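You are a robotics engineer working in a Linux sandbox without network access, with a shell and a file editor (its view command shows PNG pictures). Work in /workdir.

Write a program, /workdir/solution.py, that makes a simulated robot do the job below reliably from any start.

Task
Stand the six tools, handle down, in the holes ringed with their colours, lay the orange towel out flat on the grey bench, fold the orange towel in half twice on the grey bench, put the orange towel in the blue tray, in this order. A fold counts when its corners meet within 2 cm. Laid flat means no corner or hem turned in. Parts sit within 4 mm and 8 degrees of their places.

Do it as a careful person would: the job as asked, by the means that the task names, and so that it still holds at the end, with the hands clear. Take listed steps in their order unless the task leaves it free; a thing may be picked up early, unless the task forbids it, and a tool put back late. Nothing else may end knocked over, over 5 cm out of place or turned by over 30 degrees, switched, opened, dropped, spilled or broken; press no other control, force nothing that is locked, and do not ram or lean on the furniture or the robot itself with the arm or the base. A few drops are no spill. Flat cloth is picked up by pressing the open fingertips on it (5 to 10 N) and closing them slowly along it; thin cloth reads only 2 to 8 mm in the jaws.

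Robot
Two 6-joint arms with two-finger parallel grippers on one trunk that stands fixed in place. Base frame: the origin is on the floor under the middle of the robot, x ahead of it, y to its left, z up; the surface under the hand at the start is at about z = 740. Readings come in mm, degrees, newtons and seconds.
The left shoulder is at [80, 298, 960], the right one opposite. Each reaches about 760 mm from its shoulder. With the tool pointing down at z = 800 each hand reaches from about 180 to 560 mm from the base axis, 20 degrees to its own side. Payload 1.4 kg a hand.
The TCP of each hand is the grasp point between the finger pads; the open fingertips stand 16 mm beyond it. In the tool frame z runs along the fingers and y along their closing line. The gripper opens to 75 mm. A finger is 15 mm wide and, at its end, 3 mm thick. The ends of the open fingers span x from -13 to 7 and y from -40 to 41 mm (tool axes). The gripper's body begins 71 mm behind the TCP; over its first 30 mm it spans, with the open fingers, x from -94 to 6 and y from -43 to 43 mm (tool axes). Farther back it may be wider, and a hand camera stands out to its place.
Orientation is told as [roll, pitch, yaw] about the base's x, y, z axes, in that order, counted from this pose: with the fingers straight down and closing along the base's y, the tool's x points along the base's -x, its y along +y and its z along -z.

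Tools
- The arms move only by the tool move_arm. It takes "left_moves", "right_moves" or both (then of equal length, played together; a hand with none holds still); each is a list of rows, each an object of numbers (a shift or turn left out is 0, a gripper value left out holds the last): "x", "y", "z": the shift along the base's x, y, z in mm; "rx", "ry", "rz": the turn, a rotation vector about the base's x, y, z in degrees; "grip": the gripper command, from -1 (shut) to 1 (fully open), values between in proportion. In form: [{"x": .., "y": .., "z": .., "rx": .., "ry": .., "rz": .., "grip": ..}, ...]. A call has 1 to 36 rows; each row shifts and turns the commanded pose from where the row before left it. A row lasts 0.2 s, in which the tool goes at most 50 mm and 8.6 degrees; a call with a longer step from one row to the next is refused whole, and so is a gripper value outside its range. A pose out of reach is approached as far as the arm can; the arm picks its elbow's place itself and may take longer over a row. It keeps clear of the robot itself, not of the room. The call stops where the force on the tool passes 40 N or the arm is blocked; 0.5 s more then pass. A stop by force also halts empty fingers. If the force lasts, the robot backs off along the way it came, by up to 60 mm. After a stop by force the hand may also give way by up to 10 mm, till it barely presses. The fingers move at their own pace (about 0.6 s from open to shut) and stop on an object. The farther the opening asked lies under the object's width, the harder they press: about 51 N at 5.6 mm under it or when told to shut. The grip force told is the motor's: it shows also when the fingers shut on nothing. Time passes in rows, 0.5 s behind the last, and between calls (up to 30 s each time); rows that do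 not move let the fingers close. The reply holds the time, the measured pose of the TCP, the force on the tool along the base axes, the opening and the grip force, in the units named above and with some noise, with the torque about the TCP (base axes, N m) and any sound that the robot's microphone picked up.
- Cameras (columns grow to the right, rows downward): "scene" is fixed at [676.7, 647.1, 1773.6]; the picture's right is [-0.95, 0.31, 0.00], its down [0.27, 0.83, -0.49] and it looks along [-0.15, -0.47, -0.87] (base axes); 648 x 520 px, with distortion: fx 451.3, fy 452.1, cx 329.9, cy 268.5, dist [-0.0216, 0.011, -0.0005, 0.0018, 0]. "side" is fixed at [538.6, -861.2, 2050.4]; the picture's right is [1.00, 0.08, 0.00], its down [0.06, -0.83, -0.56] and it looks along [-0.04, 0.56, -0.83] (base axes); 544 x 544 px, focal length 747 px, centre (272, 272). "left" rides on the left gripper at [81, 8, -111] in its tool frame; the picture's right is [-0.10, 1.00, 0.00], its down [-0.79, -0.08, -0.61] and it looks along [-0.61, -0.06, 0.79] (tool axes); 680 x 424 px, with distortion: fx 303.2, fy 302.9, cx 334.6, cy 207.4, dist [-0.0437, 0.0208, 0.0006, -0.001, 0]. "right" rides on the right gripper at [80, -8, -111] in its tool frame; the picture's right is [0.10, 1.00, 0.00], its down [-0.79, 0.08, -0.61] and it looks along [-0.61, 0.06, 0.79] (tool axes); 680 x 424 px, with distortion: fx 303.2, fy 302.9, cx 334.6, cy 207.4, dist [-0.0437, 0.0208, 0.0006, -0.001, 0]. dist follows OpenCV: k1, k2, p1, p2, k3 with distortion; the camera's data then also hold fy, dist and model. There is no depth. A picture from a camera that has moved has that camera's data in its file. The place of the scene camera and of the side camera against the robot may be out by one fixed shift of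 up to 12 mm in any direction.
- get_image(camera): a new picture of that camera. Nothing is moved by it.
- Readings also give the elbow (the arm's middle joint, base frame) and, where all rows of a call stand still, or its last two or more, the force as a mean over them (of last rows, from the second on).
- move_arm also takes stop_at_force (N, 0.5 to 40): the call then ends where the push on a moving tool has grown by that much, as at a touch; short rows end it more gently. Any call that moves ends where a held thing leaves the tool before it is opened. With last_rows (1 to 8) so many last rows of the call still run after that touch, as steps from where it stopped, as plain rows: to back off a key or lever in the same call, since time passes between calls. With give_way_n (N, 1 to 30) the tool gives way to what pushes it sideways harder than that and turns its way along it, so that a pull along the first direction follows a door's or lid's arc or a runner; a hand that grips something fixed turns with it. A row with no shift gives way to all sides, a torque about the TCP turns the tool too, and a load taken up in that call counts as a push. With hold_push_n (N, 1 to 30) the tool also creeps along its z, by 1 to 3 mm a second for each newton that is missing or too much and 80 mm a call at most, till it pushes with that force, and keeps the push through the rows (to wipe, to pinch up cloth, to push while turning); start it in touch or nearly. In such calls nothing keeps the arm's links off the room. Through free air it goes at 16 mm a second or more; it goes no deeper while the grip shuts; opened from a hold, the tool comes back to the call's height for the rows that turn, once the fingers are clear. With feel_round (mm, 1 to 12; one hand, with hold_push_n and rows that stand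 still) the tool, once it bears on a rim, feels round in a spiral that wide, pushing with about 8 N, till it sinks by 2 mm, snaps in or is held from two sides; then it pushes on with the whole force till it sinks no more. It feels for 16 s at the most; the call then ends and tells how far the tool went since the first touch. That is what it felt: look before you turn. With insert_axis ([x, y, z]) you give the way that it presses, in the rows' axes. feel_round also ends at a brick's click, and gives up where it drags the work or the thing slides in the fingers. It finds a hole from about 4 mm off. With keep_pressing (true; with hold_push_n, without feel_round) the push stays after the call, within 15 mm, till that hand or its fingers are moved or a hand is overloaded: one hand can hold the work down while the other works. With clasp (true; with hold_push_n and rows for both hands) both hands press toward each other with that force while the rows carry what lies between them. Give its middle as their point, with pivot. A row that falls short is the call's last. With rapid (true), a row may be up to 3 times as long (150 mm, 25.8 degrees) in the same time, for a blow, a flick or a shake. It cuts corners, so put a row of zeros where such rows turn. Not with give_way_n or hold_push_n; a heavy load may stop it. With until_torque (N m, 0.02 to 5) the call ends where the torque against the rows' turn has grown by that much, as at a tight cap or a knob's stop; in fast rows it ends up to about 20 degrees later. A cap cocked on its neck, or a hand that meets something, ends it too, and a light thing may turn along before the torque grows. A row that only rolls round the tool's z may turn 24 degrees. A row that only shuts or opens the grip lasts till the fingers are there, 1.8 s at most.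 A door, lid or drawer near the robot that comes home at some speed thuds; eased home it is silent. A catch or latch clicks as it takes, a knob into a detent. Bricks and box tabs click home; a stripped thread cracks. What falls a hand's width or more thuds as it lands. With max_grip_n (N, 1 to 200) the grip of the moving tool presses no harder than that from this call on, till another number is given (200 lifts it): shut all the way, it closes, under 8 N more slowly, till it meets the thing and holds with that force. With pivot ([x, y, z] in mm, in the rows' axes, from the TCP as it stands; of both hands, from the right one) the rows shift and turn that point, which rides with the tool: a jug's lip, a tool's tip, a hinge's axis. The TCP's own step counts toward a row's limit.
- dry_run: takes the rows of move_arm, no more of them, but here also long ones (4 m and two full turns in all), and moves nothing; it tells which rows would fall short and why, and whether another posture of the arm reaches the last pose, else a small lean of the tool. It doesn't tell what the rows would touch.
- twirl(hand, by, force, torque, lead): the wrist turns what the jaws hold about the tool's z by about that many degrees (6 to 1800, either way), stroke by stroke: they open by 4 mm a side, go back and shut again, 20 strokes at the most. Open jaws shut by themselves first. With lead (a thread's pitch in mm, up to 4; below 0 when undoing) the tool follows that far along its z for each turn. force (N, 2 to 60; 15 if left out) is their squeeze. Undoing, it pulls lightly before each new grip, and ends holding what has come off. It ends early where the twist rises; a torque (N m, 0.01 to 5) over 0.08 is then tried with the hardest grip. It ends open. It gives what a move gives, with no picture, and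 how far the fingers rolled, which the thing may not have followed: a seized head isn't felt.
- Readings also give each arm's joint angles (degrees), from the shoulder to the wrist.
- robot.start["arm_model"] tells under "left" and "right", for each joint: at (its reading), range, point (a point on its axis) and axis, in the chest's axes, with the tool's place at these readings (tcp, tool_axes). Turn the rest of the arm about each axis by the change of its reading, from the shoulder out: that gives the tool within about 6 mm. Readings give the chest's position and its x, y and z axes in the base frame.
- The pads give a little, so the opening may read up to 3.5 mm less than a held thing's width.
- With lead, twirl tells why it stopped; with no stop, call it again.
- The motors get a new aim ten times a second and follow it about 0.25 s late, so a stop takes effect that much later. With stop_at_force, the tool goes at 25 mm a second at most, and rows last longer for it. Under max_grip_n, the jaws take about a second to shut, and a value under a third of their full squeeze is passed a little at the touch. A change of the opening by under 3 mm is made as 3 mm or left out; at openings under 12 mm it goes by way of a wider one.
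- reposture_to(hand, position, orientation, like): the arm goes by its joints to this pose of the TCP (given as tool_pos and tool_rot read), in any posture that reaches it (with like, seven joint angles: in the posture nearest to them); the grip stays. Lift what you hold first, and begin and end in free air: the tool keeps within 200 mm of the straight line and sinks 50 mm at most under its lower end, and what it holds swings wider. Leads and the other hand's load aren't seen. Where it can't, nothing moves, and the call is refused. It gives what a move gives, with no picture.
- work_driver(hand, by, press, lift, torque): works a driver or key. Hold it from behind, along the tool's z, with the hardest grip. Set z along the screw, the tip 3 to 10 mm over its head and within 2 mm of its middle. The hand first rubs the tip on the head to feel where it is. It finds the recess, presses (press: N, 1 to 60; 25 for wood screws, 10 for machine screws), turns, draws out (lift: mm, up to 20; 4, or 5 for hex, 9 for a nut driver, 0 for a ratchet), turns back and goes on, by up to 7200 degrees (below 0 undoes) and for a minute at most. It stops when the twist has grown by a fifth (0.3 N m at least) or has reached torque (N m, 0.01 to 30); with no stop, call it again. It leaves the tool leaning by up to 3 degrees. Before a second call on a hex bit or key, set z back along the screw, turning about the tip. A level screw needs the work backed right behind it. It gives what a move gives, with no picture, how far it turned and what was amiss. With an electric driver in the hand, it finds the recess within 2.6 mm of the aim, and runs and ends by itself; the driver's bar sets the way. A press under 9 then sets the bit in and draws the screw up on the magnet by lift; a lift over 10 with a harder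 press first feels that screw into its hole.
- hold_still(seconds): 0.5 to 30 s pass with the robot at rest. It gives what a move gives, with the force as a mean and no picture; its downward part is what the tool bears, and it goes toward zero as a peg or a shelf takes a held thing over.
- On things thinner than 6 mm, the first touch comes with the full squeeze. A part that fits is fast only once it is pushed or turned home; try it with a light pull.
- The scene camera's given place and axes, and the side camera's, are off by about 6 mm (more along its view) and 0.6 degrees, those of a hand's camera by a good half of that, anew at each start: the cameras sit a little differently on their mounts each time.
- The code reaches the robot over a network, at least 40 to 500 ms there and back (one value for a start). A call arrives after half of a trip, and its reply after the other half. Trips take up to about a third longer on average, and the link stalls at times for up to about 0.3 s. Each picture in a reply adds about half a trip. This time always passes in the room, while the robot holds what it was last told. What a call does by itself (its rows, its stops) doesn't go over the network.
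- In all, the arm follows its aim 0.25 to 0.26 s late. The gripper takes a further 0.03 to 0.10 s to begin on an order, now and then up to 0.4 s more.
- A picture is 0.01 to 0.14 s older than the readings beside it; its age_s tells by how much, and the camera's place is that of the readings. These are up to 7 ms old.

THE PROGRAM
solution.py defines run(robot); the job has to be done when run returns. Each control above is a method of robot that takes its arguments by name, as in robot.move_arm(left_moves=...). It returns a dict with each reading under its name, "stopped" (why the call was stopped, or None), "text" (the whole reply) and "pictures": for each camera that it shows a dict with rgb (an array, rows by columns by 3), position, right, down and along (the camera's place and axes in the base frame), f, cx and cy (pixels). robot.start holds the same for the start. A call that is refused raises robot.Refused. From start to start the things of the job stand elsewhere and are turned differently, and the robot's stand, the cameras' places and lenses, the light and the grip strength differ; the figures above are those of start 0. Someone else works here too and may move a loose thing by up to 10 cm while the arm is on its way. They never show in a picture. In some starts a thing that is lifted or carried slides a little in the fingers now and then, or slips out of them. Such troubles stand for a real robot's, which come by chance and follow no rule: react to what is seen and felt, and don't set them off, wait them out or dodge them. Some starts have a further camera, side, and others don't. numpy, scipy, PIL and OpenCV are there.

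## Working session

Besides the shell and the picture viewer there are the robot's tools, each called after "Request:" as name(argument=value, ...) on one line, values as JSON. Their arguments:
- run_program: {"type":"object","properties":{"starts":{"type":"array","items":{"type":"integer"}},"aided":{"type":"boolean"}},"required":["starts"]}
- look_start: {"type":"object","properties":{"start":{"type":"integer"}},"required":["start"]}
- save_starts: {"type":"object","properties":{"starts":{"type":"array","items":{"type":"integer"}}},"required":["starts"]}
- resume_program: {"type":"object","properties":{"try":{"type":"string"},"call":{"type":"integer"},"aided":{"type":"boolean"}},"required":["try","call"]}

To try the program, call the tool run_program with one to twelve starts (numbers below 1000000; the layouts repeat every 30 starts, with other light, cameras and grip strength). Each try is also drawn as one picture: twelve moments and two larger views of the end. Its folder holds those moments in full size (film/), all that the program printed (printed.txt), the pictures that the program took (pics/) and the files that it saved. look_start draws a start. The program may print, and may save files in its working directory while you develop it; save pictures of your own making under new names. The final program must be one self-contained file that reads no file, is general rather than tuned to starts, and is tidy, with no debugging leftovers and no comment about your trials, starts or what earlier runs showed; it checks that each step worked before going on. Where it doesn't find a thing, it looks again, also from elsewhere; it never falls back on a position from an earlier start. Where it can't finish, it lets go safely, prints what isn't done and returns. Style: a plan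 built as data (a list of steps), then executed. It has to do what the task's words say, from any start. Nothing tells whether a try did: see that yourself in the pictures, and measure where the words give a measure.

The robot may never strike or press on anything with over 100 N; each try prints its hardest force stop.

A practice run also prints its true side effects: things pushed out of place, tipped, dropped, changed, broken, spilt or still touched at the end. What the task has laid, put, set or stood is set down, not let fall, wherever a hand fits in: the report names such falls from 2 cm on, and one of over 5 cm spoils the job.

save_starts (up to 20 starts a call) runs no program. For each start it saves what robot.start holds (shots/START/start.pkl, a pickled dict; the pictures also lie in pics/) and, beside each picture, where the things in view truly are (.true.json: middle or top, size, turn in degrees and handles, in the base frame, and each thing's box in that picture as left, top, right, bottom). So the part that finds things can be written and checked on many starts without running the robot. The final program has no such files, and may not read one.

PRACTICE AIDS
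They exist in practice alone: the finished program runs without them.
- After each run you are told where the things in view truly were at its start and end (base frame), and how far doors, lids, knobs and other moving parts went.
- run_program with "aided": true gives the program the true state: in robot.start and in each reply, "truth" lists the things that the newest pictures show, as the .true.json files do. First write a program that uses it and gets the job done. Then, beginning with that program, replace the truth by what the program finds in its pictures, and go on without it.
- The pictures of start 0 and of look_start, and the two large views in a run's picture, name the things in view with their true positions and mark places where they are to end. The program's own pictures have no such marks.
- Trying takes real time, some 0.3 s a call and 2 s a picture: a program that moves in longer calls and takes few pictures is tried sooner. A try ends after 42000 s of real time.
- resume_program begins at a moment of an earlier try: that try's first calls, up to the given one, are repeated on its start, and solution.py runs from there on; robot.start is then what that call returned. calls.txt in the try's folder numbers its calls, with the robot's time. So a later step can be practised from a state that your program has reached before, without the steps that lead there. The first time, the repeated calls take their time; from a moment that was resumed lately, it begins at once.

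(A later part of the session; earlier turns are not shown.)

Request:
run_program(starts=[1,2,3,4,8,10,12,13,14,15,16,17], aided=true)

```text
start 1: the program ran to its end; ended at 401 s after 209 calls; force stops 0; side effects: none; picture: runs/050_start1/film.png
truly, at the start (base frame, mm): tool stand middle [625.0, 211.0, 772.0], turned -99.0 degrees; red mop brush middle [343.0, 256.0, 770.0], turned -9.0 degrees; blue ball stylus middle [386.0, 251.0, 770.0], turned -9.0 degrees; yellow sponge stick middle [428.0, 244.0, 770.0], turned -9.0 degrees; green rubber shaper middle [471.0, 241.0, 770.0], turned -9.0 degrees; purple liner brush middle [513.0, 231.0, 770.0], turned -9.0 degrees; black hole punch middle [556.0, 224.0, 770.0], turned -9.0 degrees; orange towel middle [509.0, -27.0, 762.0], its own corners [[435.0, 19.0, 743.0], [503.0, -89.0, 745.0], [628.0, -125.0, 747.0], [494.0, 34.0, 764.0]], 30% lying open; grey bench top [530.0, -35.0, 740.0], turned -90.0 degrees; blue tray top [501.0, -352.0, 744.0], turned -89.0 degrees; tool board middle [491.0, 231.0, 754.0], turned -99.0 degrees
truly, at the end (base frame, mm): tool stand middle [625.0, 211.0, 772.0], turned -99.0 degrees; red mop brush middle [343.0, 256.0, 770.0], turned -9.0 degrees; blue ball stylus middle [386.0, 251.0, 770.0], turned -9.0 degrees; yellow sponge stick middle [428.0, 244.0, 770.0], turned -9.0 degrees; green rubber shaper middle [471.0, 241.0, 770.0], turned -9.0 degrees; purple liner brush middle [513.0, 231.0, 770.0], turned -9.0 degrees; black hole punch middle [556.0, 224.0, 770.0], turned -9.0 degrees; orange towel middle [364.0, -181.0, 756.0], its own corners [[325.0, -291.0, 743.0], [341.0, -284.0, 767.0], [526.0, -188.0, 745.0], [426.0, -94.0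, 784.0]], 37% lying open; grey bench top [530.0, -35.0, 740.0], turned -90.0 degrees; blue tray top [513.0, -394.0, 744.0], turned -90.0 degrees; tool board middle [491.0, 231.0, 754.0], turned -99.0 degrees; blue tray middle [513.0, -394.0, 755.0], turned -90.0 degrees
Could not lay the towel flat: no hem lies clean.
Could not lay the towel flat: the arms were stopped: right hand out of reach, approached as far as the arm can.
Could not lay the towel flat: the arms were stopped: right hand out of reach, approached as far as the arm can.

start 2: the program ran to its end; ended at 409 s after 204 calls; force stops 0; side effects: none; picture: runs/050_start2/film.png
truly, at the start (base frame, mm): tool stand middle [532.0, 247.0, 772.0], turned -93.0 degrees; red mop brush middle [247.0, 266.0, 770.0], turned -3.0 degrees; blue ball stylus middle [290.0, 266.0, 770.0], turned -3.0 degrees; yellow sponge stick middle [333.0, 262.0, 770.0], turned -3.0 degrees; green rubber shaper middle [376.0, 263.0, 770.0], turned -3.0 degrees; purple liner brush middle [419.0, 257.0, 770.0], turned -3.0 degrees; black hole punch middle [462.0, 254.0, 770.0], turned -3.0 degrees; orange towel middle [509.0, -77.0, 762.0], its own corners [[435.0, -31.0, 743.0], [503.0, -139.0, 745.0], [628.0, -175.0, 747.0], [494.0, -16.0, 764.0]], 30% lying open; grey bench top [530.0, -85.0, 740.0], turned -90.0 degrees; blue tray top [507.0, -406.0, 744.0], turned -92.0 degrees; tool board middle [396.0, 255.0, 754.0], turned -93.0 degrees
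truly, at the end (base frame, mm): tool stand middle [532.0, 247.0, 772.0], turned -93.0 degrees; red mop brush middle [247.0, 266.0, 770.0], turned -3.0 degrees; blue ball stylus middle [290.0, 266.0, 770.0], turned -3.0 degrees; yellow sponge stick middle [333.0, 262.0, 770.0], turned -3.0 degrees; green rubber shaper middle [376.0, 263.0, 770.0], turned -3.0 degrees; purple liner brush middle [419.0, 257.0, 770.0], turned -3.0 degrees; black hole punch middle [462.0, 254.0, 770.0], turned -3.0 degrees; orange towel middle [534.0, -103.0, 759.0], its own corners [[506.0, 49.0, 743.0], [578.0, 32.0, 750.0], [595.0, -119.0, 743.0], [451.0, -126.0, 744.0]], 25% lying open; grey bench top [530.0, -85.0, 740.0], turned -90.0 degrees; blue tray top [507.0, -406.0, 744.0], turned -92.0 degrees; tool board middle [396.0, 255.0, 754.0], turned -93.0 degrees; blue tray middle [507.0, -406.0, 755.0], turned -92.0 degrees
Could not lay the towel flat: the towel does not hang out.
Could not lay the towel flat: no hem lies clean.

start 3: the program ran to its end; ended at 457 s after 204 calls; force stops 0; side effects: none; picture: runs/050_start3/film.png
truly, at the start (base frame, mm): tool stand middle [526.0, 233.0, 772.0], turned -98.0 degrees; red mop brush middle [244.0, 274.0, 770.0], turned -8.0 degrees; blue ball stylus middle [287.0, 270.0, 770.0], turned -8.0 degrees; yellow sponge stick middle [329.0, 263.0, 770.0], turned -8.0 degrees; green rubber shaper middle [372.0, 261.0, 770.0], turned -8.0 degrees; purple liner brush middle [414.0, 251.0, 770.0], turned -8.0 degrees; black hole punch middle [457.0, 245.0, 770.0], turned -8.0 degrees; orange towel middle [459.0, -77.0, 762.0], its own corners [[385.0, -31.0, 743.0], [453.0, -139.0, 745.0], [578.0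, -175.0, 747.0], [444.0, -16.0, 764.0]], 30% lying open; grey bench top [480.0, -85.0, 740.0], turned -90.0 degrees; blue tray top [564.0, -375.0, 744.0], turned -92.0 degrees; tool board middle [392.0, 251.0, 754.0], turned -98.0 degrees
truly, at the end (base frame, mm): tool stand middle [526.0, 233.0, 772.0], turned -98.0 degrees; red mop brush middle [244.0, 274.0, 770.0], turned -8.0 degrees; blue ball stylus middle [287.0, 270.0, 770.0], turned -8.0 degrees; yellow sponge stick middle [329.0, 263.0, 770.0], turned -8.0 degrees; green rubber shaper middle [372.0, 261.0, 770.0], turned -8.0 degrees; purple liner brush middle [414.0, 251.0, 770.0], turned -8.0 degrees; black hole punch middle [457.0, 245.0, 770.0], turned -8.0 degrees; orange towel middle [540.0, -74.0, 752.0], its own corners [[603.0, -194.0, 759.0], [582.0, 61.0, 778.0], [446.0, -128.0, 748.0], [393.0, -181.0, 743.0]], 41% lying open; grey bench top [480.0, -85.0, 740.0], turned -90.0 degrees; blue tray top [564.0, -375.0, 744.0], turned -92.0 degrees; tool board middle [392.0, 251.0, 754.0], turned -98.0 degrees; blue tray middle [564.0, -375.0, 755.0], turned -92.0 degrees
Could not lay the towel flat: the left hand cannot get at the towel.
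Could not lay the towel flat: no hem lies clean.

start 4: the program ran to its end; ended at 546 s after 238 calls; force stops 0; side effects: none; picture: runs/050_start4/film.png
truly, at the start (base frame, mm): tool stand middle [616.0, 345.0, 772.0], turned -87.0 degrees; red mop brush middle [330.0, 334.0, 770.0], turned 3.0 degrees; blue ball stylus middle [373.0, 338.0, 770.0], turned 3.0 degrees; yellow sponge stick middle [416.0, 339.0, 770.0], turned 3.0 degrees; green rubber shaper middle [459.0, 345.0, 770.0], turned 3.0 degrees; purple liner brush middle [502.0, 343.0, 770.0], turned 3.0 degrees; black hole punch middle [545.0, 344.0, 770.0], turned 3.0 degrees; orange towel middle [509.0, 23.0, 762.0], its own corners [[435.0, 69.0, 743.0], [503.0, -39.0, 745.0], [628.0, -75.0, 747.0], [494.0, 84.0, 764.0]], 30% lying open; grey bench top [530.0, 15.0, 740.0], turned -90.0 degrees; blue tray top [431.0, -328.0, 744.0], turned -86.0 degrees; blue tray middle [431.0, -328.0, 755.0], turned -86.0 degrees; tool board middle [480.0, 339.0, 754.0], turned -87.0 degrees
truly, at the end (base frame, mm): tool stand middle [616.0, 345.0, 772.0], turned -87.0 degrees; red mop brush middle [330.0, 334.0, 770.0], turned 3.0 degrees; blue ball stylus middle [373.0, 338.0, 770.0], turned 3.0 degrees; yellow sponge stick middle [416.0, 339.0, 770.0], turned 3.0 degrees; green rubber shaper middle [459.0, 345.0, 770.0], turned 3.0 degrees; purple liner brush middle [502.0, 343.0, 770.0], turned 3.0 degrees; black hole punch middle [545.0, 344.0, 770.0], turned 3.0 degrees; orange towel middle [466.0, 1.0, 745.0], its own corners [[277.0, -139.0, 743.0], [296.0, 144.0, 743.0], [675.0, 130.0, 743.0], [630.0, -160.0, 749.0]], 91% lying open; grey bench top [530.0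, 15.0, 740.0], turned -90.0 degrees; blue tray top [431.0, -328.0, 744.0], turned -86.0 degrees; blue tray middle [431.0, -328.0, 755.0], turned -86.0 degrees; tool board middle [480.0, 339.0, 754.0], turned -87.0 degrees
Could not lay the towel flat: the right hand cannot get at the towel.
Could not lay the towel flat: the right hand cannot get at the towel.

start 8: the program ran to its end; ended at 485 s after 214 calls; force stops 0; side effects: towel tray was pushed out of place; picture: runs/050_start8/film.png
truly, at the start (base frame, mm): tool stand middle [562.0, 202.0, 772.0], turned -110.0 degrees; red mop brush middle [295.0, 302.0, 770.0], turned -20.0 degrees; blue ball stylus middle [336.0, 289.0, 770.0], turned -20.0 degrees; yellow sponge stick middle [376.0, 273.0, 770.0], turned -20.0 degrees; green rubber shaper middle [418.0, 262.0, 770.0], turned -20.0 degrees; purple liner brush middle [457.0, 244.0, 770.0], turned -20.0 degrees; black hole punch middle [497.0, 228.0, 770.0], turned -20.0 degrees; orange towel middle [508.0, -28.0, 762.0], its own corners [[435.0, 20.0, 743.0], [503.0, -89.0, 745.0], [628.0, -124.0, 747.0], [490.0, 29.0, 764.0]], 29% lying open; grey bench top [530.0, -35.0, 740.0], turned -90.0 degrees; blue tray top [479.0, -308.0, 744.0], turned -94.0 degrees; tool board middle [435.0, 248.0, 754.0], turned -110.0 degrees; blue tray middle [479.0, -308.0, 755.0], turned -94.0 degrees
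truly, at the end (base frame, mm): tool stand middle [562.0, 202.0, 772.0], turned -110.0 degrees; red mop brush middle [295.0, 302.0, 770.0], turned -20.0 degrees; blue ball stylus middle [336.0, 289.0, 770.0], turned -20.0 degrees; yellow sponge stick middle [376.0, 273.0, 770.0], turned -20.0 degrees; green rubber shaper middle [418.0, 262.0, 770.0], turned -20.0 degrees; purple liner brush middle [457.0, 244.0, 770.0], turned -20.0 degrees; black hole punch middle [497.0, 228.0, 770.0], turned -20.0 degrees; orange towel middle [447.0, -76.0, 744.0], its own corners [[254.0, -224.0, 747.0], [266.0, 53.0, 743.0], [631.0, 88.0, 743.0], [661.0, -203.0, 747.0]], 95% lying open; grey bench top [530.0, -35.0, 740.0], turned -90.0 degrees; blue tray top [484.0, -407.0, 744.0], turned -90.0 degrees; tool board middle [435.0, 248.0, 754.0], turned -110.0 degrees; blue tray middle [484.0, -407.0, 755.0], turned -90.0 degrees

start 10: the program ran to its end; ended at 319 s after 148 calls; force stops 0; side effects: none; picture: runs/050_start10/film.png
truly, at the start (base frame, mm): tool stand middle [559.0, 347.0, 772.0], turned -87.0 degrees; red mop brush middle [273.0, 335.0, 770.0], turned 3.0 degrees; blue ball stylus middle [316.0, 339.0, 770.0], turned 3.0 degrees; yellow sponge stick middle [359.0, 340.0, 770.0], turned 3.0 degrees; green rubber shaper middle [402.0, 346.0, 770.0], turned 3.0 degrees; purple liner brush middle [445.0, 344.0, 770.0], turned 3.0 degrees; black hole punch middle [488.0, 346.0, 770.0], turned 3.0 degrees; orange towel middle [459.0, 23.0, 762.0], its own corners [[385.0, 69.0, 743.0], [453.0, -39.0, 745.0], [578.0, -75.0, 747.0], [444.0, 84.0, 764.0]], 30% lying open; grey bench top [480.0, 15.0, 740.0], turned -90.0 degrees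; blue tray top [413.0, -296.0, 744.0], turned -73.0 degrees; tool board middle [423.0, 340.0, 754.0], turned -87.0 degrees; blue tray middle [413.0, -296.0, 755.0], turned -73.0 degrees
truly, at the end (base frame, mm): tool stand middle [559.0, 347.0, 772.0], turned -87.0 degrees; red mop brush middle [273.0, 335.0, 770.0], turned 3.0 degrees; blue ball stylus middle [316.0, 339.0, 770.0], turned 3.0 degrees; yellow sponge stick middle [359.0, 340.0, 770.0], turned 3.0 degrees; green rubber shaper middle [402.0, 346.0, 770.0], turned 3.0 degrees; purple liner brush middle [445.0, 344.0, 770.0], turned 3.0 degrees; black hole punch middle [488.0, 346.0, 770.0], turned 3.0 degrees; orange towel middle [453.0, 37.0, 747.0], its own corners [[661.0, 176.0, 743.0], [551.0, -1.0, 743.0], [259.0, -60.0, 746.0], [255.0, 148.0, 743.0]], 73% lying open; grey bench top [480.0, 15.0, 740.0], turned -90.0 degrees; blue tray top [418.0, -280.0, 744.0], turned -95.0 degrees; tool board middle [423.0, 340.0, 754.0], turned -87.0 degrees; blue tray middle [418.0, -280.0, 755.0], turned -95.0 degrees

start 12: the program ran to its end; ended at 543 s after 255 calls; force stops 0; side effects: towel tray was pushed out of place; picture: runs/050_start12/film.png
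truly, at the start (base frame, mm): tool stand middle [531.0, 258.0, 772.0], turned -89.0 degrees; red mop brush middle [246.0, 257.0, 770.0], turned 1.0 degrees; blue ball stylus middle [289.0, 259.0, 770.0], turned 1.0 degrees; yellow sponge stick middle [332.0, 259.0, 770.0], turned 1.0 degrees; green rubber shaper middle [375.0, 263.0, 770.0], turned 1.0 degrees; purple liner brush middle [418.0, 260.0, 770.0], turned 1.0 degrees; black hole punch middle [461.0, 260.0, 770.0], turned 1.0 degrees; orange towel middle [457.0, 21.0, 763.0], its own corners [[386.0, 70.0, 743.0], [453.0, -39.0, 745.0], [578.0, -74.0, 747.0], [430.0, 72.0, 772.0]], 28% lying open; grey bench top [480.0, 15.0, 740.0], turned -90.0 degrees; blue tray top [420.0, -250.0, 744.0], turned -85.0 degrees; tool board middle [395.0, 256.0, 754.0], turned -89.0 degrees; blue tray middle [420.0, -250.0, 755.0], turned -85.0 degrees
truly, at the end (base frame, mm): tool stand middle [531.0, 258.0, 772.0], turned -89.0 degrees; red mop brush middle [246.0, 257.0, 770.0], turned 1.0 degrees; blue ball stylus middle [289.0, 259.0, 770.0], turned 1.0 degrees; yellow sponge stick middle [332.0, 259.0, 770.0], turned 1.0 degrees; green rubber shaper middle [375.0, 263.0, 770.0], turned 1.0 degrees; purple liner brush middle [418.0, 260.0, 770.0], turned 1.0 degrees; black hole punch middle [461.0, 260.0, 770.0], turned 1.0 degrees; orange towel middle [454.0, -25.0, 744.0], its own corners [[251.0, -172.0, 750.0], [266.0, 114.0, 743.0], [625.0, 126.0, 743.0], [591.0, -168.0, 743.0]], 92% lying open; grey bench top [480.0, 15.0, 740.0], turned -90.0 degrees; blue tray top [335.0, -350.0, 744.0], turned -92.0 degrees; tool board middle [395.0, 256.0, 754.0], turned -89.0 degrees; blue tray middle [335.0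, -350.0, 755.0], turned -92.0 degrees
Could not lay the towel flat: no hem lies clean.

start 13: the program ran to its end; ended at 444 s after 209 calls; force stops 0; side effects: none; picture: runs/050_start13/film.png
truly, at the start (base frame, mm): tool stand middle [560.0, 276.0, 772.0], turned -103.0 degrees; red mop brush middle [283.0, 344.0, 770.0], turned -13.0 degrees; blue ball stylus middle [325.0, 336.0, 770.0], turned -13.0 degrees; yellow sponge stick middle [367.0, 325.0, 770.0], turned -13.0 degrees; green rubber shaper middle [409.0, 318.0, 770.0], turned -13.0 degrees; purple liner brush middle [450.0, 305.0, 770.0], turned -13.0 degrees; black hole punch middle [492.0, 295.0, 770.0], turned -13.0 degrees; orange towel middle [459.0, 23.0, 762.0], its own corners [[385.0, 69.0, 743.0], [453.0, -39.0, 745.0], [578.0, -75.0, 747.0], [444.0, 84.0, 764.0]], 30% lying open; grey bench top [480.0, 15.0, 740.0], turned -90.0 degrees; blue tray top [449.0, -284.0, 744.0], turned -95.0 degrees; tool board middle [428.0, 307.0, 754.0], turned -103.0 degrees; blue tray middle [449.0, -284.0, 755.0], turned -95.0 degrees
truly, at the end (base frame, mm): tool stand middle [560.0, 276.0, 772.0], turned -103.0 degrees; red mop brush middle [283.0, 344.0, 770.0], turned -13.0 degrees; blue ball stylus middle [325.0, 336.0, 770.0], turned -13.0 degrees; yellow sponge stick middle [367.0, 325.0, 770.0], turned -13.0 degrees; green rubber shaper middle [409.0, 318.0, 770.0], turned -13.0 degrees; purple liner brush middle [450.0, 305.0, 770.0], turned -13.0 degrees; black hole punch middle [492.0, 295.0, 770.0], turned -13.0 degrees; orange towel middle [558.0, -74.0, 758.0], its own corners [[552.0, 102.0, 743.0], [592.0, 87.0, 762.0], [651.0, -179.0,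 743.0], [455.0, -143.0, 743.0]], 30% lying open; grey bench top [480.0, 15.0, 740.0], turned -90.0 degrees; blue tray top [451.0, -324.0, 744.0], turned -91.0 degrees; tool board middle [428.0, 307.0, 754.0], turned -103.0 degrees; blue tray middle [451.0, -324.0, 755.0], turned -91.0 degrees
Could not lay the towel flat: no hem lies clean.
Could not lay the towel flat: the towel is not in the right hand.
Could not lay the towel flat: no hem lies clean.

start 14: the program ran to its end; ended at 302 s after 131 calls; force stops 0; side effects: none; picture: runs/050_start14/film.png
truly, at the start (base frame, mm): tool stand middle [541.0, 279.0, 772.0], turned -89.0 degrees; red mop brush middle [255.0, 274.0, 770.0], turned 1.0 degrees; blue ball stylus middle [298.0, 277.0, 770.0], turned 1.0 degrees; yellow sponge stick middle [341.0, 277.0, 770.0], turned 1.0 degrees; green rubber shaper middle [384.0, 282.0, 770.0], turned 1.0 degrees; purple liner brush middle [427.0, 279.0, 770.0], turned 1.0 degrees; black hole punch middle [470.0, 280.0, 770.0], turned 1.0 degrees; orange towel middle [409.0, -77.0, 762.0], its own corners [[335.0, -31.0, 743.0], [403.0, -139.0, 745.0], [528.0, -175.0, 747.0], [394.0, -16.0, 764.0]], 30% lying open; grey bench top [430.0, -85.0, 740.0], turned -90.0 degrees; blue tray top [301.0, -385.0, 744.0], turned -100.0 degrees; tool board middle [405.0, 276.0, 754.0], turned -89.0 degrees; blue tray middle [301.0, -385.0, 755.0], turned -100.0 degrees
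truly, at the end (base frame, mm): tool stand middle [541.0, 279.0, 772.0], turned -89.0 degrees; red mop brush middle [255.0, 274.0, 770.0], turned 1.0 degrees; blue ball stylus middle [298.0, 277.0, 770.0], turned 1.0 degrees; yellow sponge stick middle [341.0, 277.0, 770.0], turned 1.0 degrees; green rubber shaper middle [384.0, 282.0, 770.0], turned 1.0 degrees; purple liner brush middle [427.0, 279.0, 770.0], turned 1.0 degrees; black hole punch middle [470.0, 280.0, 770.0], turned 1.0 degrees; orange towel middle [474.0, -21.0, 743.0], its own corners [[644.0, 121.0, 743.0], [643.0, -174.0, 743.0], [269.0, -157.0, 743.0], [273.0, 127.0, 743.0]], 95% lying open; grey bench top [430.0, -85.0, 740.0], turned -90.0 degrees; blue tray top [301.0, -385.0, 744.0], turned -100.0 degrees; tool board middle [405.0, 276.0, 754.0], turned -89.0 degrees; blue tray middle [301.0, -385.0, 755.0], turned -100.0 degrees

start 15: the program ran to its end; ended at 489 s after 236 calls; force stops 0; side effects: none; picture: runs/050_start15/film.png
truly, at the start (base frame, mm): tool stand middle [537.0, 307.0, 772.0], turned -87.0 degrees; red mop brush middle [252.0, 295.0, 770.0], turned 3.0 degrees; blue ball stylus middle [295.0, 299.0, 770.0], turned 3.0 degrees; yellow sponge stick middle [338.0, 300.0, 770.0], turned 3.0 degrees; green rubber shaper middle [381.0, 306.0, 770.0], turned 3.0 degrees; purple liner brush middle [424.0, 304.0, 770.0], turned 3.0 degrees; black hole punch middle [467.0, 306.0, 770.0], turned 3.0 degrees; orange towel middle [509.0, -27.0, 762.0], its own corners [[435.0, 19.0, 743.0], [503.0, -89.0, 745.0], [628.0, -125.0, 747.0], [494.0, 34.0, 764.0]], 30% lying open; grey bench top [530.0, -35.0, 740.0], turned -90.0 degrees;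 blue tray top [591.0, -343.0, 744.0], turned -87.0 degrees; tool board middle [402.0, 300.0, 754.0], turned -87.0 degrees
truly, at the end (base frame, mm): tool stand middle [537.0, 307.0, 772.0], turned -87.0 degrees; red mop brush middle [252.0, 295.0, 770.0], turned 3.0 degrees; blue ball stylus middle [295.0, 299.0, 770.0], turned 3.0 degrees; yellow sponge stick middle [338.0, 300.0, 770.0], turned 3.0 degrees; green rubber shaper middle [381.0, 306.0, 770.0], turned 3.0 degrees; purple liner brush middle [424.0, 304.0, 770.0], turned 3.0 degrees; black hole punch middle [467.0, 306.0, 770.0], turned 3.0 degrees; orange towel middle [499.0, 3.0, 752.0], its own corners [[315.0, -90.0, 743.0], [377.0, -17.0, 763.0], [542.0, 93.0, 817.0], [563.0, -133.0, 779.0]], 47% lying open; grey bench top [530.0, -35.0, 740.0], turned -90.0 degrees; blue tray top [591.0, -343.0, 744.0], turned -87.0 degrees; tool board middle [402.0, 300.0, 754.0], turned -87.0 degrees; blue tray middle [591.0, -343.0, 755.0], turned -87.0 degrees
Could not lay the towel flat: no hem lies clean.
Could not lay the towel flat: the arms were stopped: right hand out of reach, approached as far as the arm can.
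Could not lay the towel flat: the right hand cannot get at the towel.
Could not lay the towel flat: no hem lies clean.

start 16: the program ran to its end; ended at 406 s after 186 calls; force stops 0; side effects: none; picture: runs/050_start16/film.png
truly, at the start (base frame, mm): tool stand middle [635.0, 263.0, 772.0], turned -92.0 degrees; red mop brush middle [349.0, 273.0, 770.0], turned -2.0 degrees; blue ball stylus middle [392.0, 274.0, 770.0], turned -2.0 degrees; yellow sponge stick middle [435.0, 272.0, 770.0], turned -2.0 degrees; green rubber shaper middle [478.0, 274.0, 770.0], turned -2.0 degrees; purple liner brush middle [521.0, 269.0, 770.0], turned -2.0 degrees; black hole punch middle [564.0, 268.0, 770.0], turned -2.0 degrees; orange towel middle [558.0, 22.0, 762.0], its own corners [[485.0, 70.0, 743.0], [553.0, -39.0, 745.0], [678.0, -74.0, 747.0], [540.0, 80.0, 763.0]], 29% lying open; grey bench top [580.0, 15.0, 740.0], turned -90.0 degrees; blue tray top [421.0, -303.0, 744.0], turned -88.0 degrees; tool board middle [499.0, 267.0, 754.0], turned -92.0 degrees; blue tray middle [421.0, -303.0, 755.0], turned -88.0 degrees
truly, at the end (base frame, mm): tool stand middle [635.0, 263.0, 772.0], turned -92.0 degrees; red mop brush middle [349.0, 273.0, 770.0], turned -2.0 degrees; blue ball stylus middle [392.0, 274.0, 770.0], turned -2.0 degrees; yellow sponge stick middle [435.0, 272.0, 770.0], turned -2.0 degrees; green rubber shaper middle [478.0, 274.0, 770.0], turned -2.0 degrees; purple liner brush middle [521.0, 269.0, 770.0], turned -2.0 degrees; black hole punch middle [564.0, 268.0, 770.0], turned -2.0 degrees; orange towel middle [450.0, -44.0, 744.0], its own corners [[236.0, -159.0, 744.0], [277.0, 118.0, 743.0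], [674.0, 73.0, 743.0], [624.0, -219.0, 743.0]], 97% lying open; grey bench top [580.0, 15.0, 740.0], turned -90.0 degrees; blue tray top [423.0, -333.0, 744.0], turned -92.0 degrees; blue tray middle [423.0, -333.0, 755.0], turned -92.0 degrees; tool board middle [499.0, 267.0, 754.0], turned -92.0 degrees

start 17: the program ran to its end; ended at 499 s after 244 calls; force stops 0; side effects: none; picture: runs/050_start17/film.png
truly, at the start (base frame, mm): tool stand middle [497.0, 247.0, 772.0], turned -92.0 degrees; red mop brush middle [212.0, 259.0, 770.0], turned -2.0 degrees; blue ball stylus middle [255.0, 260.0, 770.0], turned -2.0 degrees; yellow sponge stick middle [298.0, 257.0, 770.0], turned -2.0 degrees; green rubber shaper middle [341.0, 259.0, 770.0], turned -2.0 degrees; purple liner brush middle [384.0, 254.0, 770.0], turned -2.0 degrees; black hole punch middle [427.0, 252.0, 770.0], turned -2.0 degrees; orange towel middle [459.0, -77.0, 762.0], its own corners [[385.0, -31.0, 743.0], [453.0, -139.0, 745.0], [578.0, -175.0, 747.0], [444.0, -16.0, 764.0]], 30% lying open; grey bench top [480.0, -85.0, 740.0], turned -90.0 degrees; blue tray top [383.0, -399.0, 744.0], turned -102.0 degrees; tool board middle [361.0, 252.0, 754.0], turned -92.0 degrees; blue tray middle [383.0, -399.0, 755.0], turned -102.0 degrees
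truly, at the end (base frame, mm): tool stand middle [497.0, 247.0, 772.0], turned -92.0 degrees; red mop brush middle [212.0, 259.0, 770.0], turned -2.0 degrees; blue ball stylus middle [255.0, 260.0, 770.0], turned -2.0 degrees; yellow sponge stick middle [298.0, 257.0, 770.0], turned -2.0 degrees; green rubber shaper middle [341.0, 259.0, 770.0], turned -2.0 degrees; purple liner brush middle [384.0, 254.0, 770.0], turned -2.0 degrees; black hole punch middle [427.0, 252.0, 770.0], turned -2.0 degrees; orange towel middle [356.0, -179.0, 761.0], its own corners [[462.0, -146.0, 743.0], [373.0, -89.0, 748.0], [233.0, -132.0, 762.0], [231.0, -209.0, 743.0]], 27% lying open; grey bench top [480.0, -85.0, 740.0], turned -90.0 degrees; blue tray top [383.0, -399.0, 744.0], turned -102.0 degrees; tool board middle [361.0, 252.0, 754.0], turned -92.0 degrees; blue tray middle [383.0, -399.0, 755.0], turned -102.0 degrees
Could not lay the towel flat: no hem lies clean.
Could not lay the towel flat: no hem lies clean.
Could not lay the towel flat: the towel does not hang out.
```

```bash
cd /workdir; ls; ls dev dev/src; wc -l dev/src/*.py; ls runs | tail -30
```

```text
dev
pics
runs
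shots
solution.py
start0
dev:
G.pkl
a1.py
a2.py
a3.py
a4.py
a5.py
a6.py
a7.py
a8.py
a9.py
b1.py
b2.py
b3.py
b4.py
b5.py
b6.py
b7.py
b8.py
build.sh
c1.py
c2.py
c3.py
c4.py
c5.py
crop.py
d1.py
d2.py
devlib.py
e1.py
ed.py
env.py
f1.py
f2.py
fits.pkl
g1.py
h.py
h1.py
h2.py
k1.py
k2.py
kin0.py
last.sh
lay.py
layouts.py
m.png
m1.png
m2.png
mont.py
p1.py
p2.py
pick.py
r1.py
r2.py
show.py
src
src_048
src_049
t1.py
t2.py
t3.py
t4.py
t5.py
t6.py
vis0.py
z.py

dev/src:
10_geometry.py
20_views.py
30_board.py
40_arms.py
50_survey.py
60_tools.py
65_reach.py
68_finding.py
70_cloth.py
72_tray.py
74_flatten.py
76_fold.py
90_plan.py
   149 dev/src/10_geometry.py
   112 dev/src/20_views.py
   206 dev/src/30_board.py
   249 dev/src/40_arms.py
   285 dev/src/50_survey.py
   361 dev/src/60_tools.py
    94 dev/src/65_reach.py
   244 dev/src/68_finding.py
   114 dev/src/70_cloth.py
    99 dev/src/72_tray.py
   142 dev/src/74_flatten.py
   180 dev/src/76_fold.py
    49 dev/src/90_plan.py
  2284 total
048_start4
048_start5
048_start6
048_start7
048_start8
048_start9
049_start0
049_start1
049_start10
049_start11
049_start2
049_start3
049_start4
049_start5
049_start6
049_start7
049_start8
049_start9
050_start1
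050_start10
050_start12
050_start13
050_start14
050_start15
050_start16
050_start17
050_start2
050_start3
050_start4
050_start8
```

```bash
cd /workdir; cat dev/src/74_flatten.py
```

```text
# ---------------------------------------------------------------- laying the towel flat
# Hung by one corner, the towel shows the opposite one; held by both and trailed, it shows the other two.
# Held by a hem and trailed, it lays the opposite hem out clean. Places are given against the workplace.

DIAGONAL_SPAN, EDGE_INSET = 400.0, TIP_DEPTH / np.sqrt(2)


def first_tip(scene, footprint):
    """The hand and the tip with which to pick the towel up."""
    rig = scene.rig
    tips = [footprint.end_toward(a) for a in range(0, 360, 45)] + footprint.tips()
    middle = at_height(footprint.cells.mean(0), BENCH)
    options = [(tip_pose(scene, arm, tip)[0] + 400 * tip.flaw - 0.6 * length(tip.point - middle) + 60 * (arm is rig.left), arm, tip)
               for tip in tips for arm in (rig.right, rig.left)]
    LOG('  tips', [(int(c), a.name[0], t.point[:2].astype(int).tolist(), round(float(t.flaw), 2)) for c, a, t in sorted(options, key=lambda o: o[0])[:4] if c < 1e4])
    return min(options, key=lambda option: option[0])[1:]


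def trail(scene, arm):
    """Lets the towel hang from one hand and trails it on the bench; returns its end."""
    side, inward = arm.side, -40 * arm.side
    draw(scene, {arm: [((220, 0, 280), inward), ((310, -70 * side, 485), inward)]}, speed=170, rest=7)
    draw(scene, {arm: [((255, -23 * side, 468), inward), ((25, 170 * side, 210), inward)]}, speed=BRISK, rest=0)
    views = overview(scene, [scene.rig.other(arm)])
    DUMP('trail', views)
    end = towel_footprint(views).end_toward(inward)
    LOG('  trail', tips_of(arm.pose), *end, length((end.point - tips_of(arm.pose))[:2]), CORNERS())
    return end


def take_diagonal(scene, footprint):
    """Ends with opposite corners in the two hands. A towel that hangs short is taken anew by its end, which is a corner."""
    arm, tip = first_tip(scene, footprint)
    for _ in range(4):
        take_tip(scene, arm, tip)
        tip = trail(scene, arm)
        if length((tip.point - tips_of(arm.pose))[:2]) > 300:
            return take_tip(scene, scene.rig.other(arm), tip)
        put_down(scene)
        footprint = towel_footprint(overview(scene, scene.rig.arms.values()))
        arm, tip = scene.rig.right, footprint.end_toward(tip.inward + 180, tip.point)
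    raise Failure('the towel does not hang out')


def side_by_side(scene, y, gap, *way):
    """Both hands' ways through places given as x, height, slack in the gap, and the heading in which the cloth runs from the right hand."""
    return {arm: [((x, y + arm.side * (gap - slack) / 2, height), -inward * arm.side) for x, height, slack, inward in way] for arm in scene.rig.arms.values()}


DIAG = {0: ((330, 290), [(260, 268), (90, 110)], BRISK), 1: ((220, 300), [(316, 300), (90, 110)], BRISK), 2: ((400, 275), [(150, 195)], 110)}
AWAY = {0: ((40, 410), [(110, 396), (315, 190)]), 1: ((270, 415), [(150, 415), (315, 235)])}
TOWARD = {0: ((450, 410), [(380, 396)]), 1: ((275, 415), [(395, 415)]), 2: ((340, 415), [(425, 415)])}


def trade_corner(scene):
    """From the hold by opposite corners, takes the right hand to the corner that shares a short hem with the left one."""
    rig, both = scene.rig, partial(side_by_side, scene, -25, DIAGONAL_SPAN)
    for k in VAR.get('diag', [0]):
        (x, z), way, speed = DIAG[k]
        draw(scene, both((x - 60, 300, 25, 90), (x, z, 0, 90)), rest=7)
        LOG('  diagonal', rig.left.width, rig.right.width, CORNERS())
        draw(scene, both(*[(x, z, 0, 90) for x, z in way], (20, 48, 10, 90)), speed=speed, rest=0)
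        DUMP('diag%d' % k, [look(scene, 'scene')])
        LOG('  DIAG', k, scene.workplace, CORNERS())
    draw(scene, {rig.right: [((40, -150, 25), 90)]}, speed=90)
    let_go(scene, {rig.right: [8 * UP, 100 * UP]}, 40)
    expected = at_height(scene.workplace + [235, 57], BENCH)
    travel(scene, {rig.right: free_pose(scene, rig.right, expected + [0, -70, 130], hand_axes(90), TIP_OPENING, rig.left.pose)}, {rig.right: TIP_OPENING}, rest=4)
    views = [look(scene, name) for name in ['right', *rig.fixed]]
    DUMP('tips', views)
    take_tip(scene, rig.right, towel_footprint(views).end_toward(25, expected))


def near_hem(scene, footprint):
    """The left and the right tip of a short hem that lies toward the robot and in reach, or None."""
    rig, found = scene.rig, []
    tips = [tip for tip in footprint.tips() if tip.flaw < 0.35]
    for left in tips:
        for right in tips:
            span, run = length(left.point - right.point), heading(right.point - left.point)
            angles = wrap(np.array([left.inward - run, run + 180 - right.inward]))
            if 215 < span < 320 and abs(wrap(run + 90)) < 40 and abs(angles - 45).max() < 35:
                cost = max(tip_pose(scene, rig.left, left)[0], tip_pose(scene, rig.right, right)[0])
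                LOG('  hem', left.point, right.point, span, angles, left.flaw, right.flaw, cost, footprint.area)
                found += [(left.flaw + right.flaw - span / 500, left, right)] * bool(cost < 150)
    return min(found, key=lambda hem: hem[0])[1:] if found and footprint.area > 0.4 * TOWEL_LENGTH * TOWEL_WIDTH else None


def hem_gap(scene):
    """How far apart the hands may take the hem that they hold."""
    return min(length(tips_of(scene.rig.left.pose) - tips_of(scene.rig.right.pose)) + 30, TOWEL_WIDTH - 2 * EDGE_INSET + 6)


def lay_away(scene, inward):
    """Lets the towel hang by the held hem and trails it away from the robot, so that the other hem lies clean and near."""
    both = partial(side_by_side, scene, -20, hem_gap(scene))
    for k in VAR.get('away', [1]):
        (x, z), way = AWAY[k]
        draw(scene, both((200, 200, 10, inward), (200, 390, 3, inward), (x, z, 0, inward)), rest=8)
        LOG('  edge', *[arm.width for arm in scene.rig.arms.values()], CORNERS())
        draw(scene, both(*[(x, z, 0, inward) for x, z in way]), speed=BRISK, rest=0)
        draw(scene, both((325, 35, 10, inward)), rest=0)
        DUMP('away%d' % k, [look(scene, 'scene')])
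        LOG('  AWAY', k, scene.workplace, CORNERS())
    let_go(scene, dict.fromkeys(scene.rig.arms.values(), [8 * UP, 110 * UP]), 50)


def lay_toward(scene):
    """Lets the towel hang by the held hem and trails it toward the robot, so that it lies flat."""
    arms, both = scene.rig.arms.values(), partial(side_by_side, scene, 0, hem_gap(scene))
    for k in VAR.get('toward', [1]):
        (x, z), way = TOWARD[k]
        draw(scene, both((120, 200, 8, 30), (x - 90, 390, 3, 20), (x, z, 0, 20)), rest=8)
        LOG('  edge', *[arm.width for arm in arms], CORNERS())
        draw(scene, both(*[(x, z, 0, 20) for x, z in way], (EDGE_INSET + 50, 50, 0, 40)), speed=BRISK, rest=0)
        draw(scene, both((EDGE_INSET, 10, 0, 45)), speed=80, rest=2)
        DUMP('toward%d' % k, [look(scene, 'scene')])
        LOG('  TOWARD', k, scene.workplace, CORNERS(), TRUTH('orange towel') and TRUTH('orange towel').get('top_z'))
    let_go(scene, {arm: [np.array([-3, 3 * arm.side, 6]), np.array([-12, 12 * arm.side, 70])] for arm in arms}, 40)


def take_near_hem(scene):
    """Takes both corners of the near hem if there is one; otherwise returns the towel's footprint."""
    footprint = towel_footprint(make_room(scene))
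    hem = near_hem(scene, footprint)
    for arm, tip in zip(scene.rig.arms.values(), hem or ()):
        take_tip(scene, arm, tip)
    return None if hem else footprint


def lay_flat(scene):
    """Spreads the towel out on the workplace, whatever state it is in."""
    footprint = take_near_hem(scene)
    if footprint:
        take_diagonal(scene, footprint)
        trade_corner(scene)
    lay_away(scene, 160 if footprint else 20)
    if take_near_hem(scene):
        raise Failure('no hem lies clean')
    lay_toward(scene)
```

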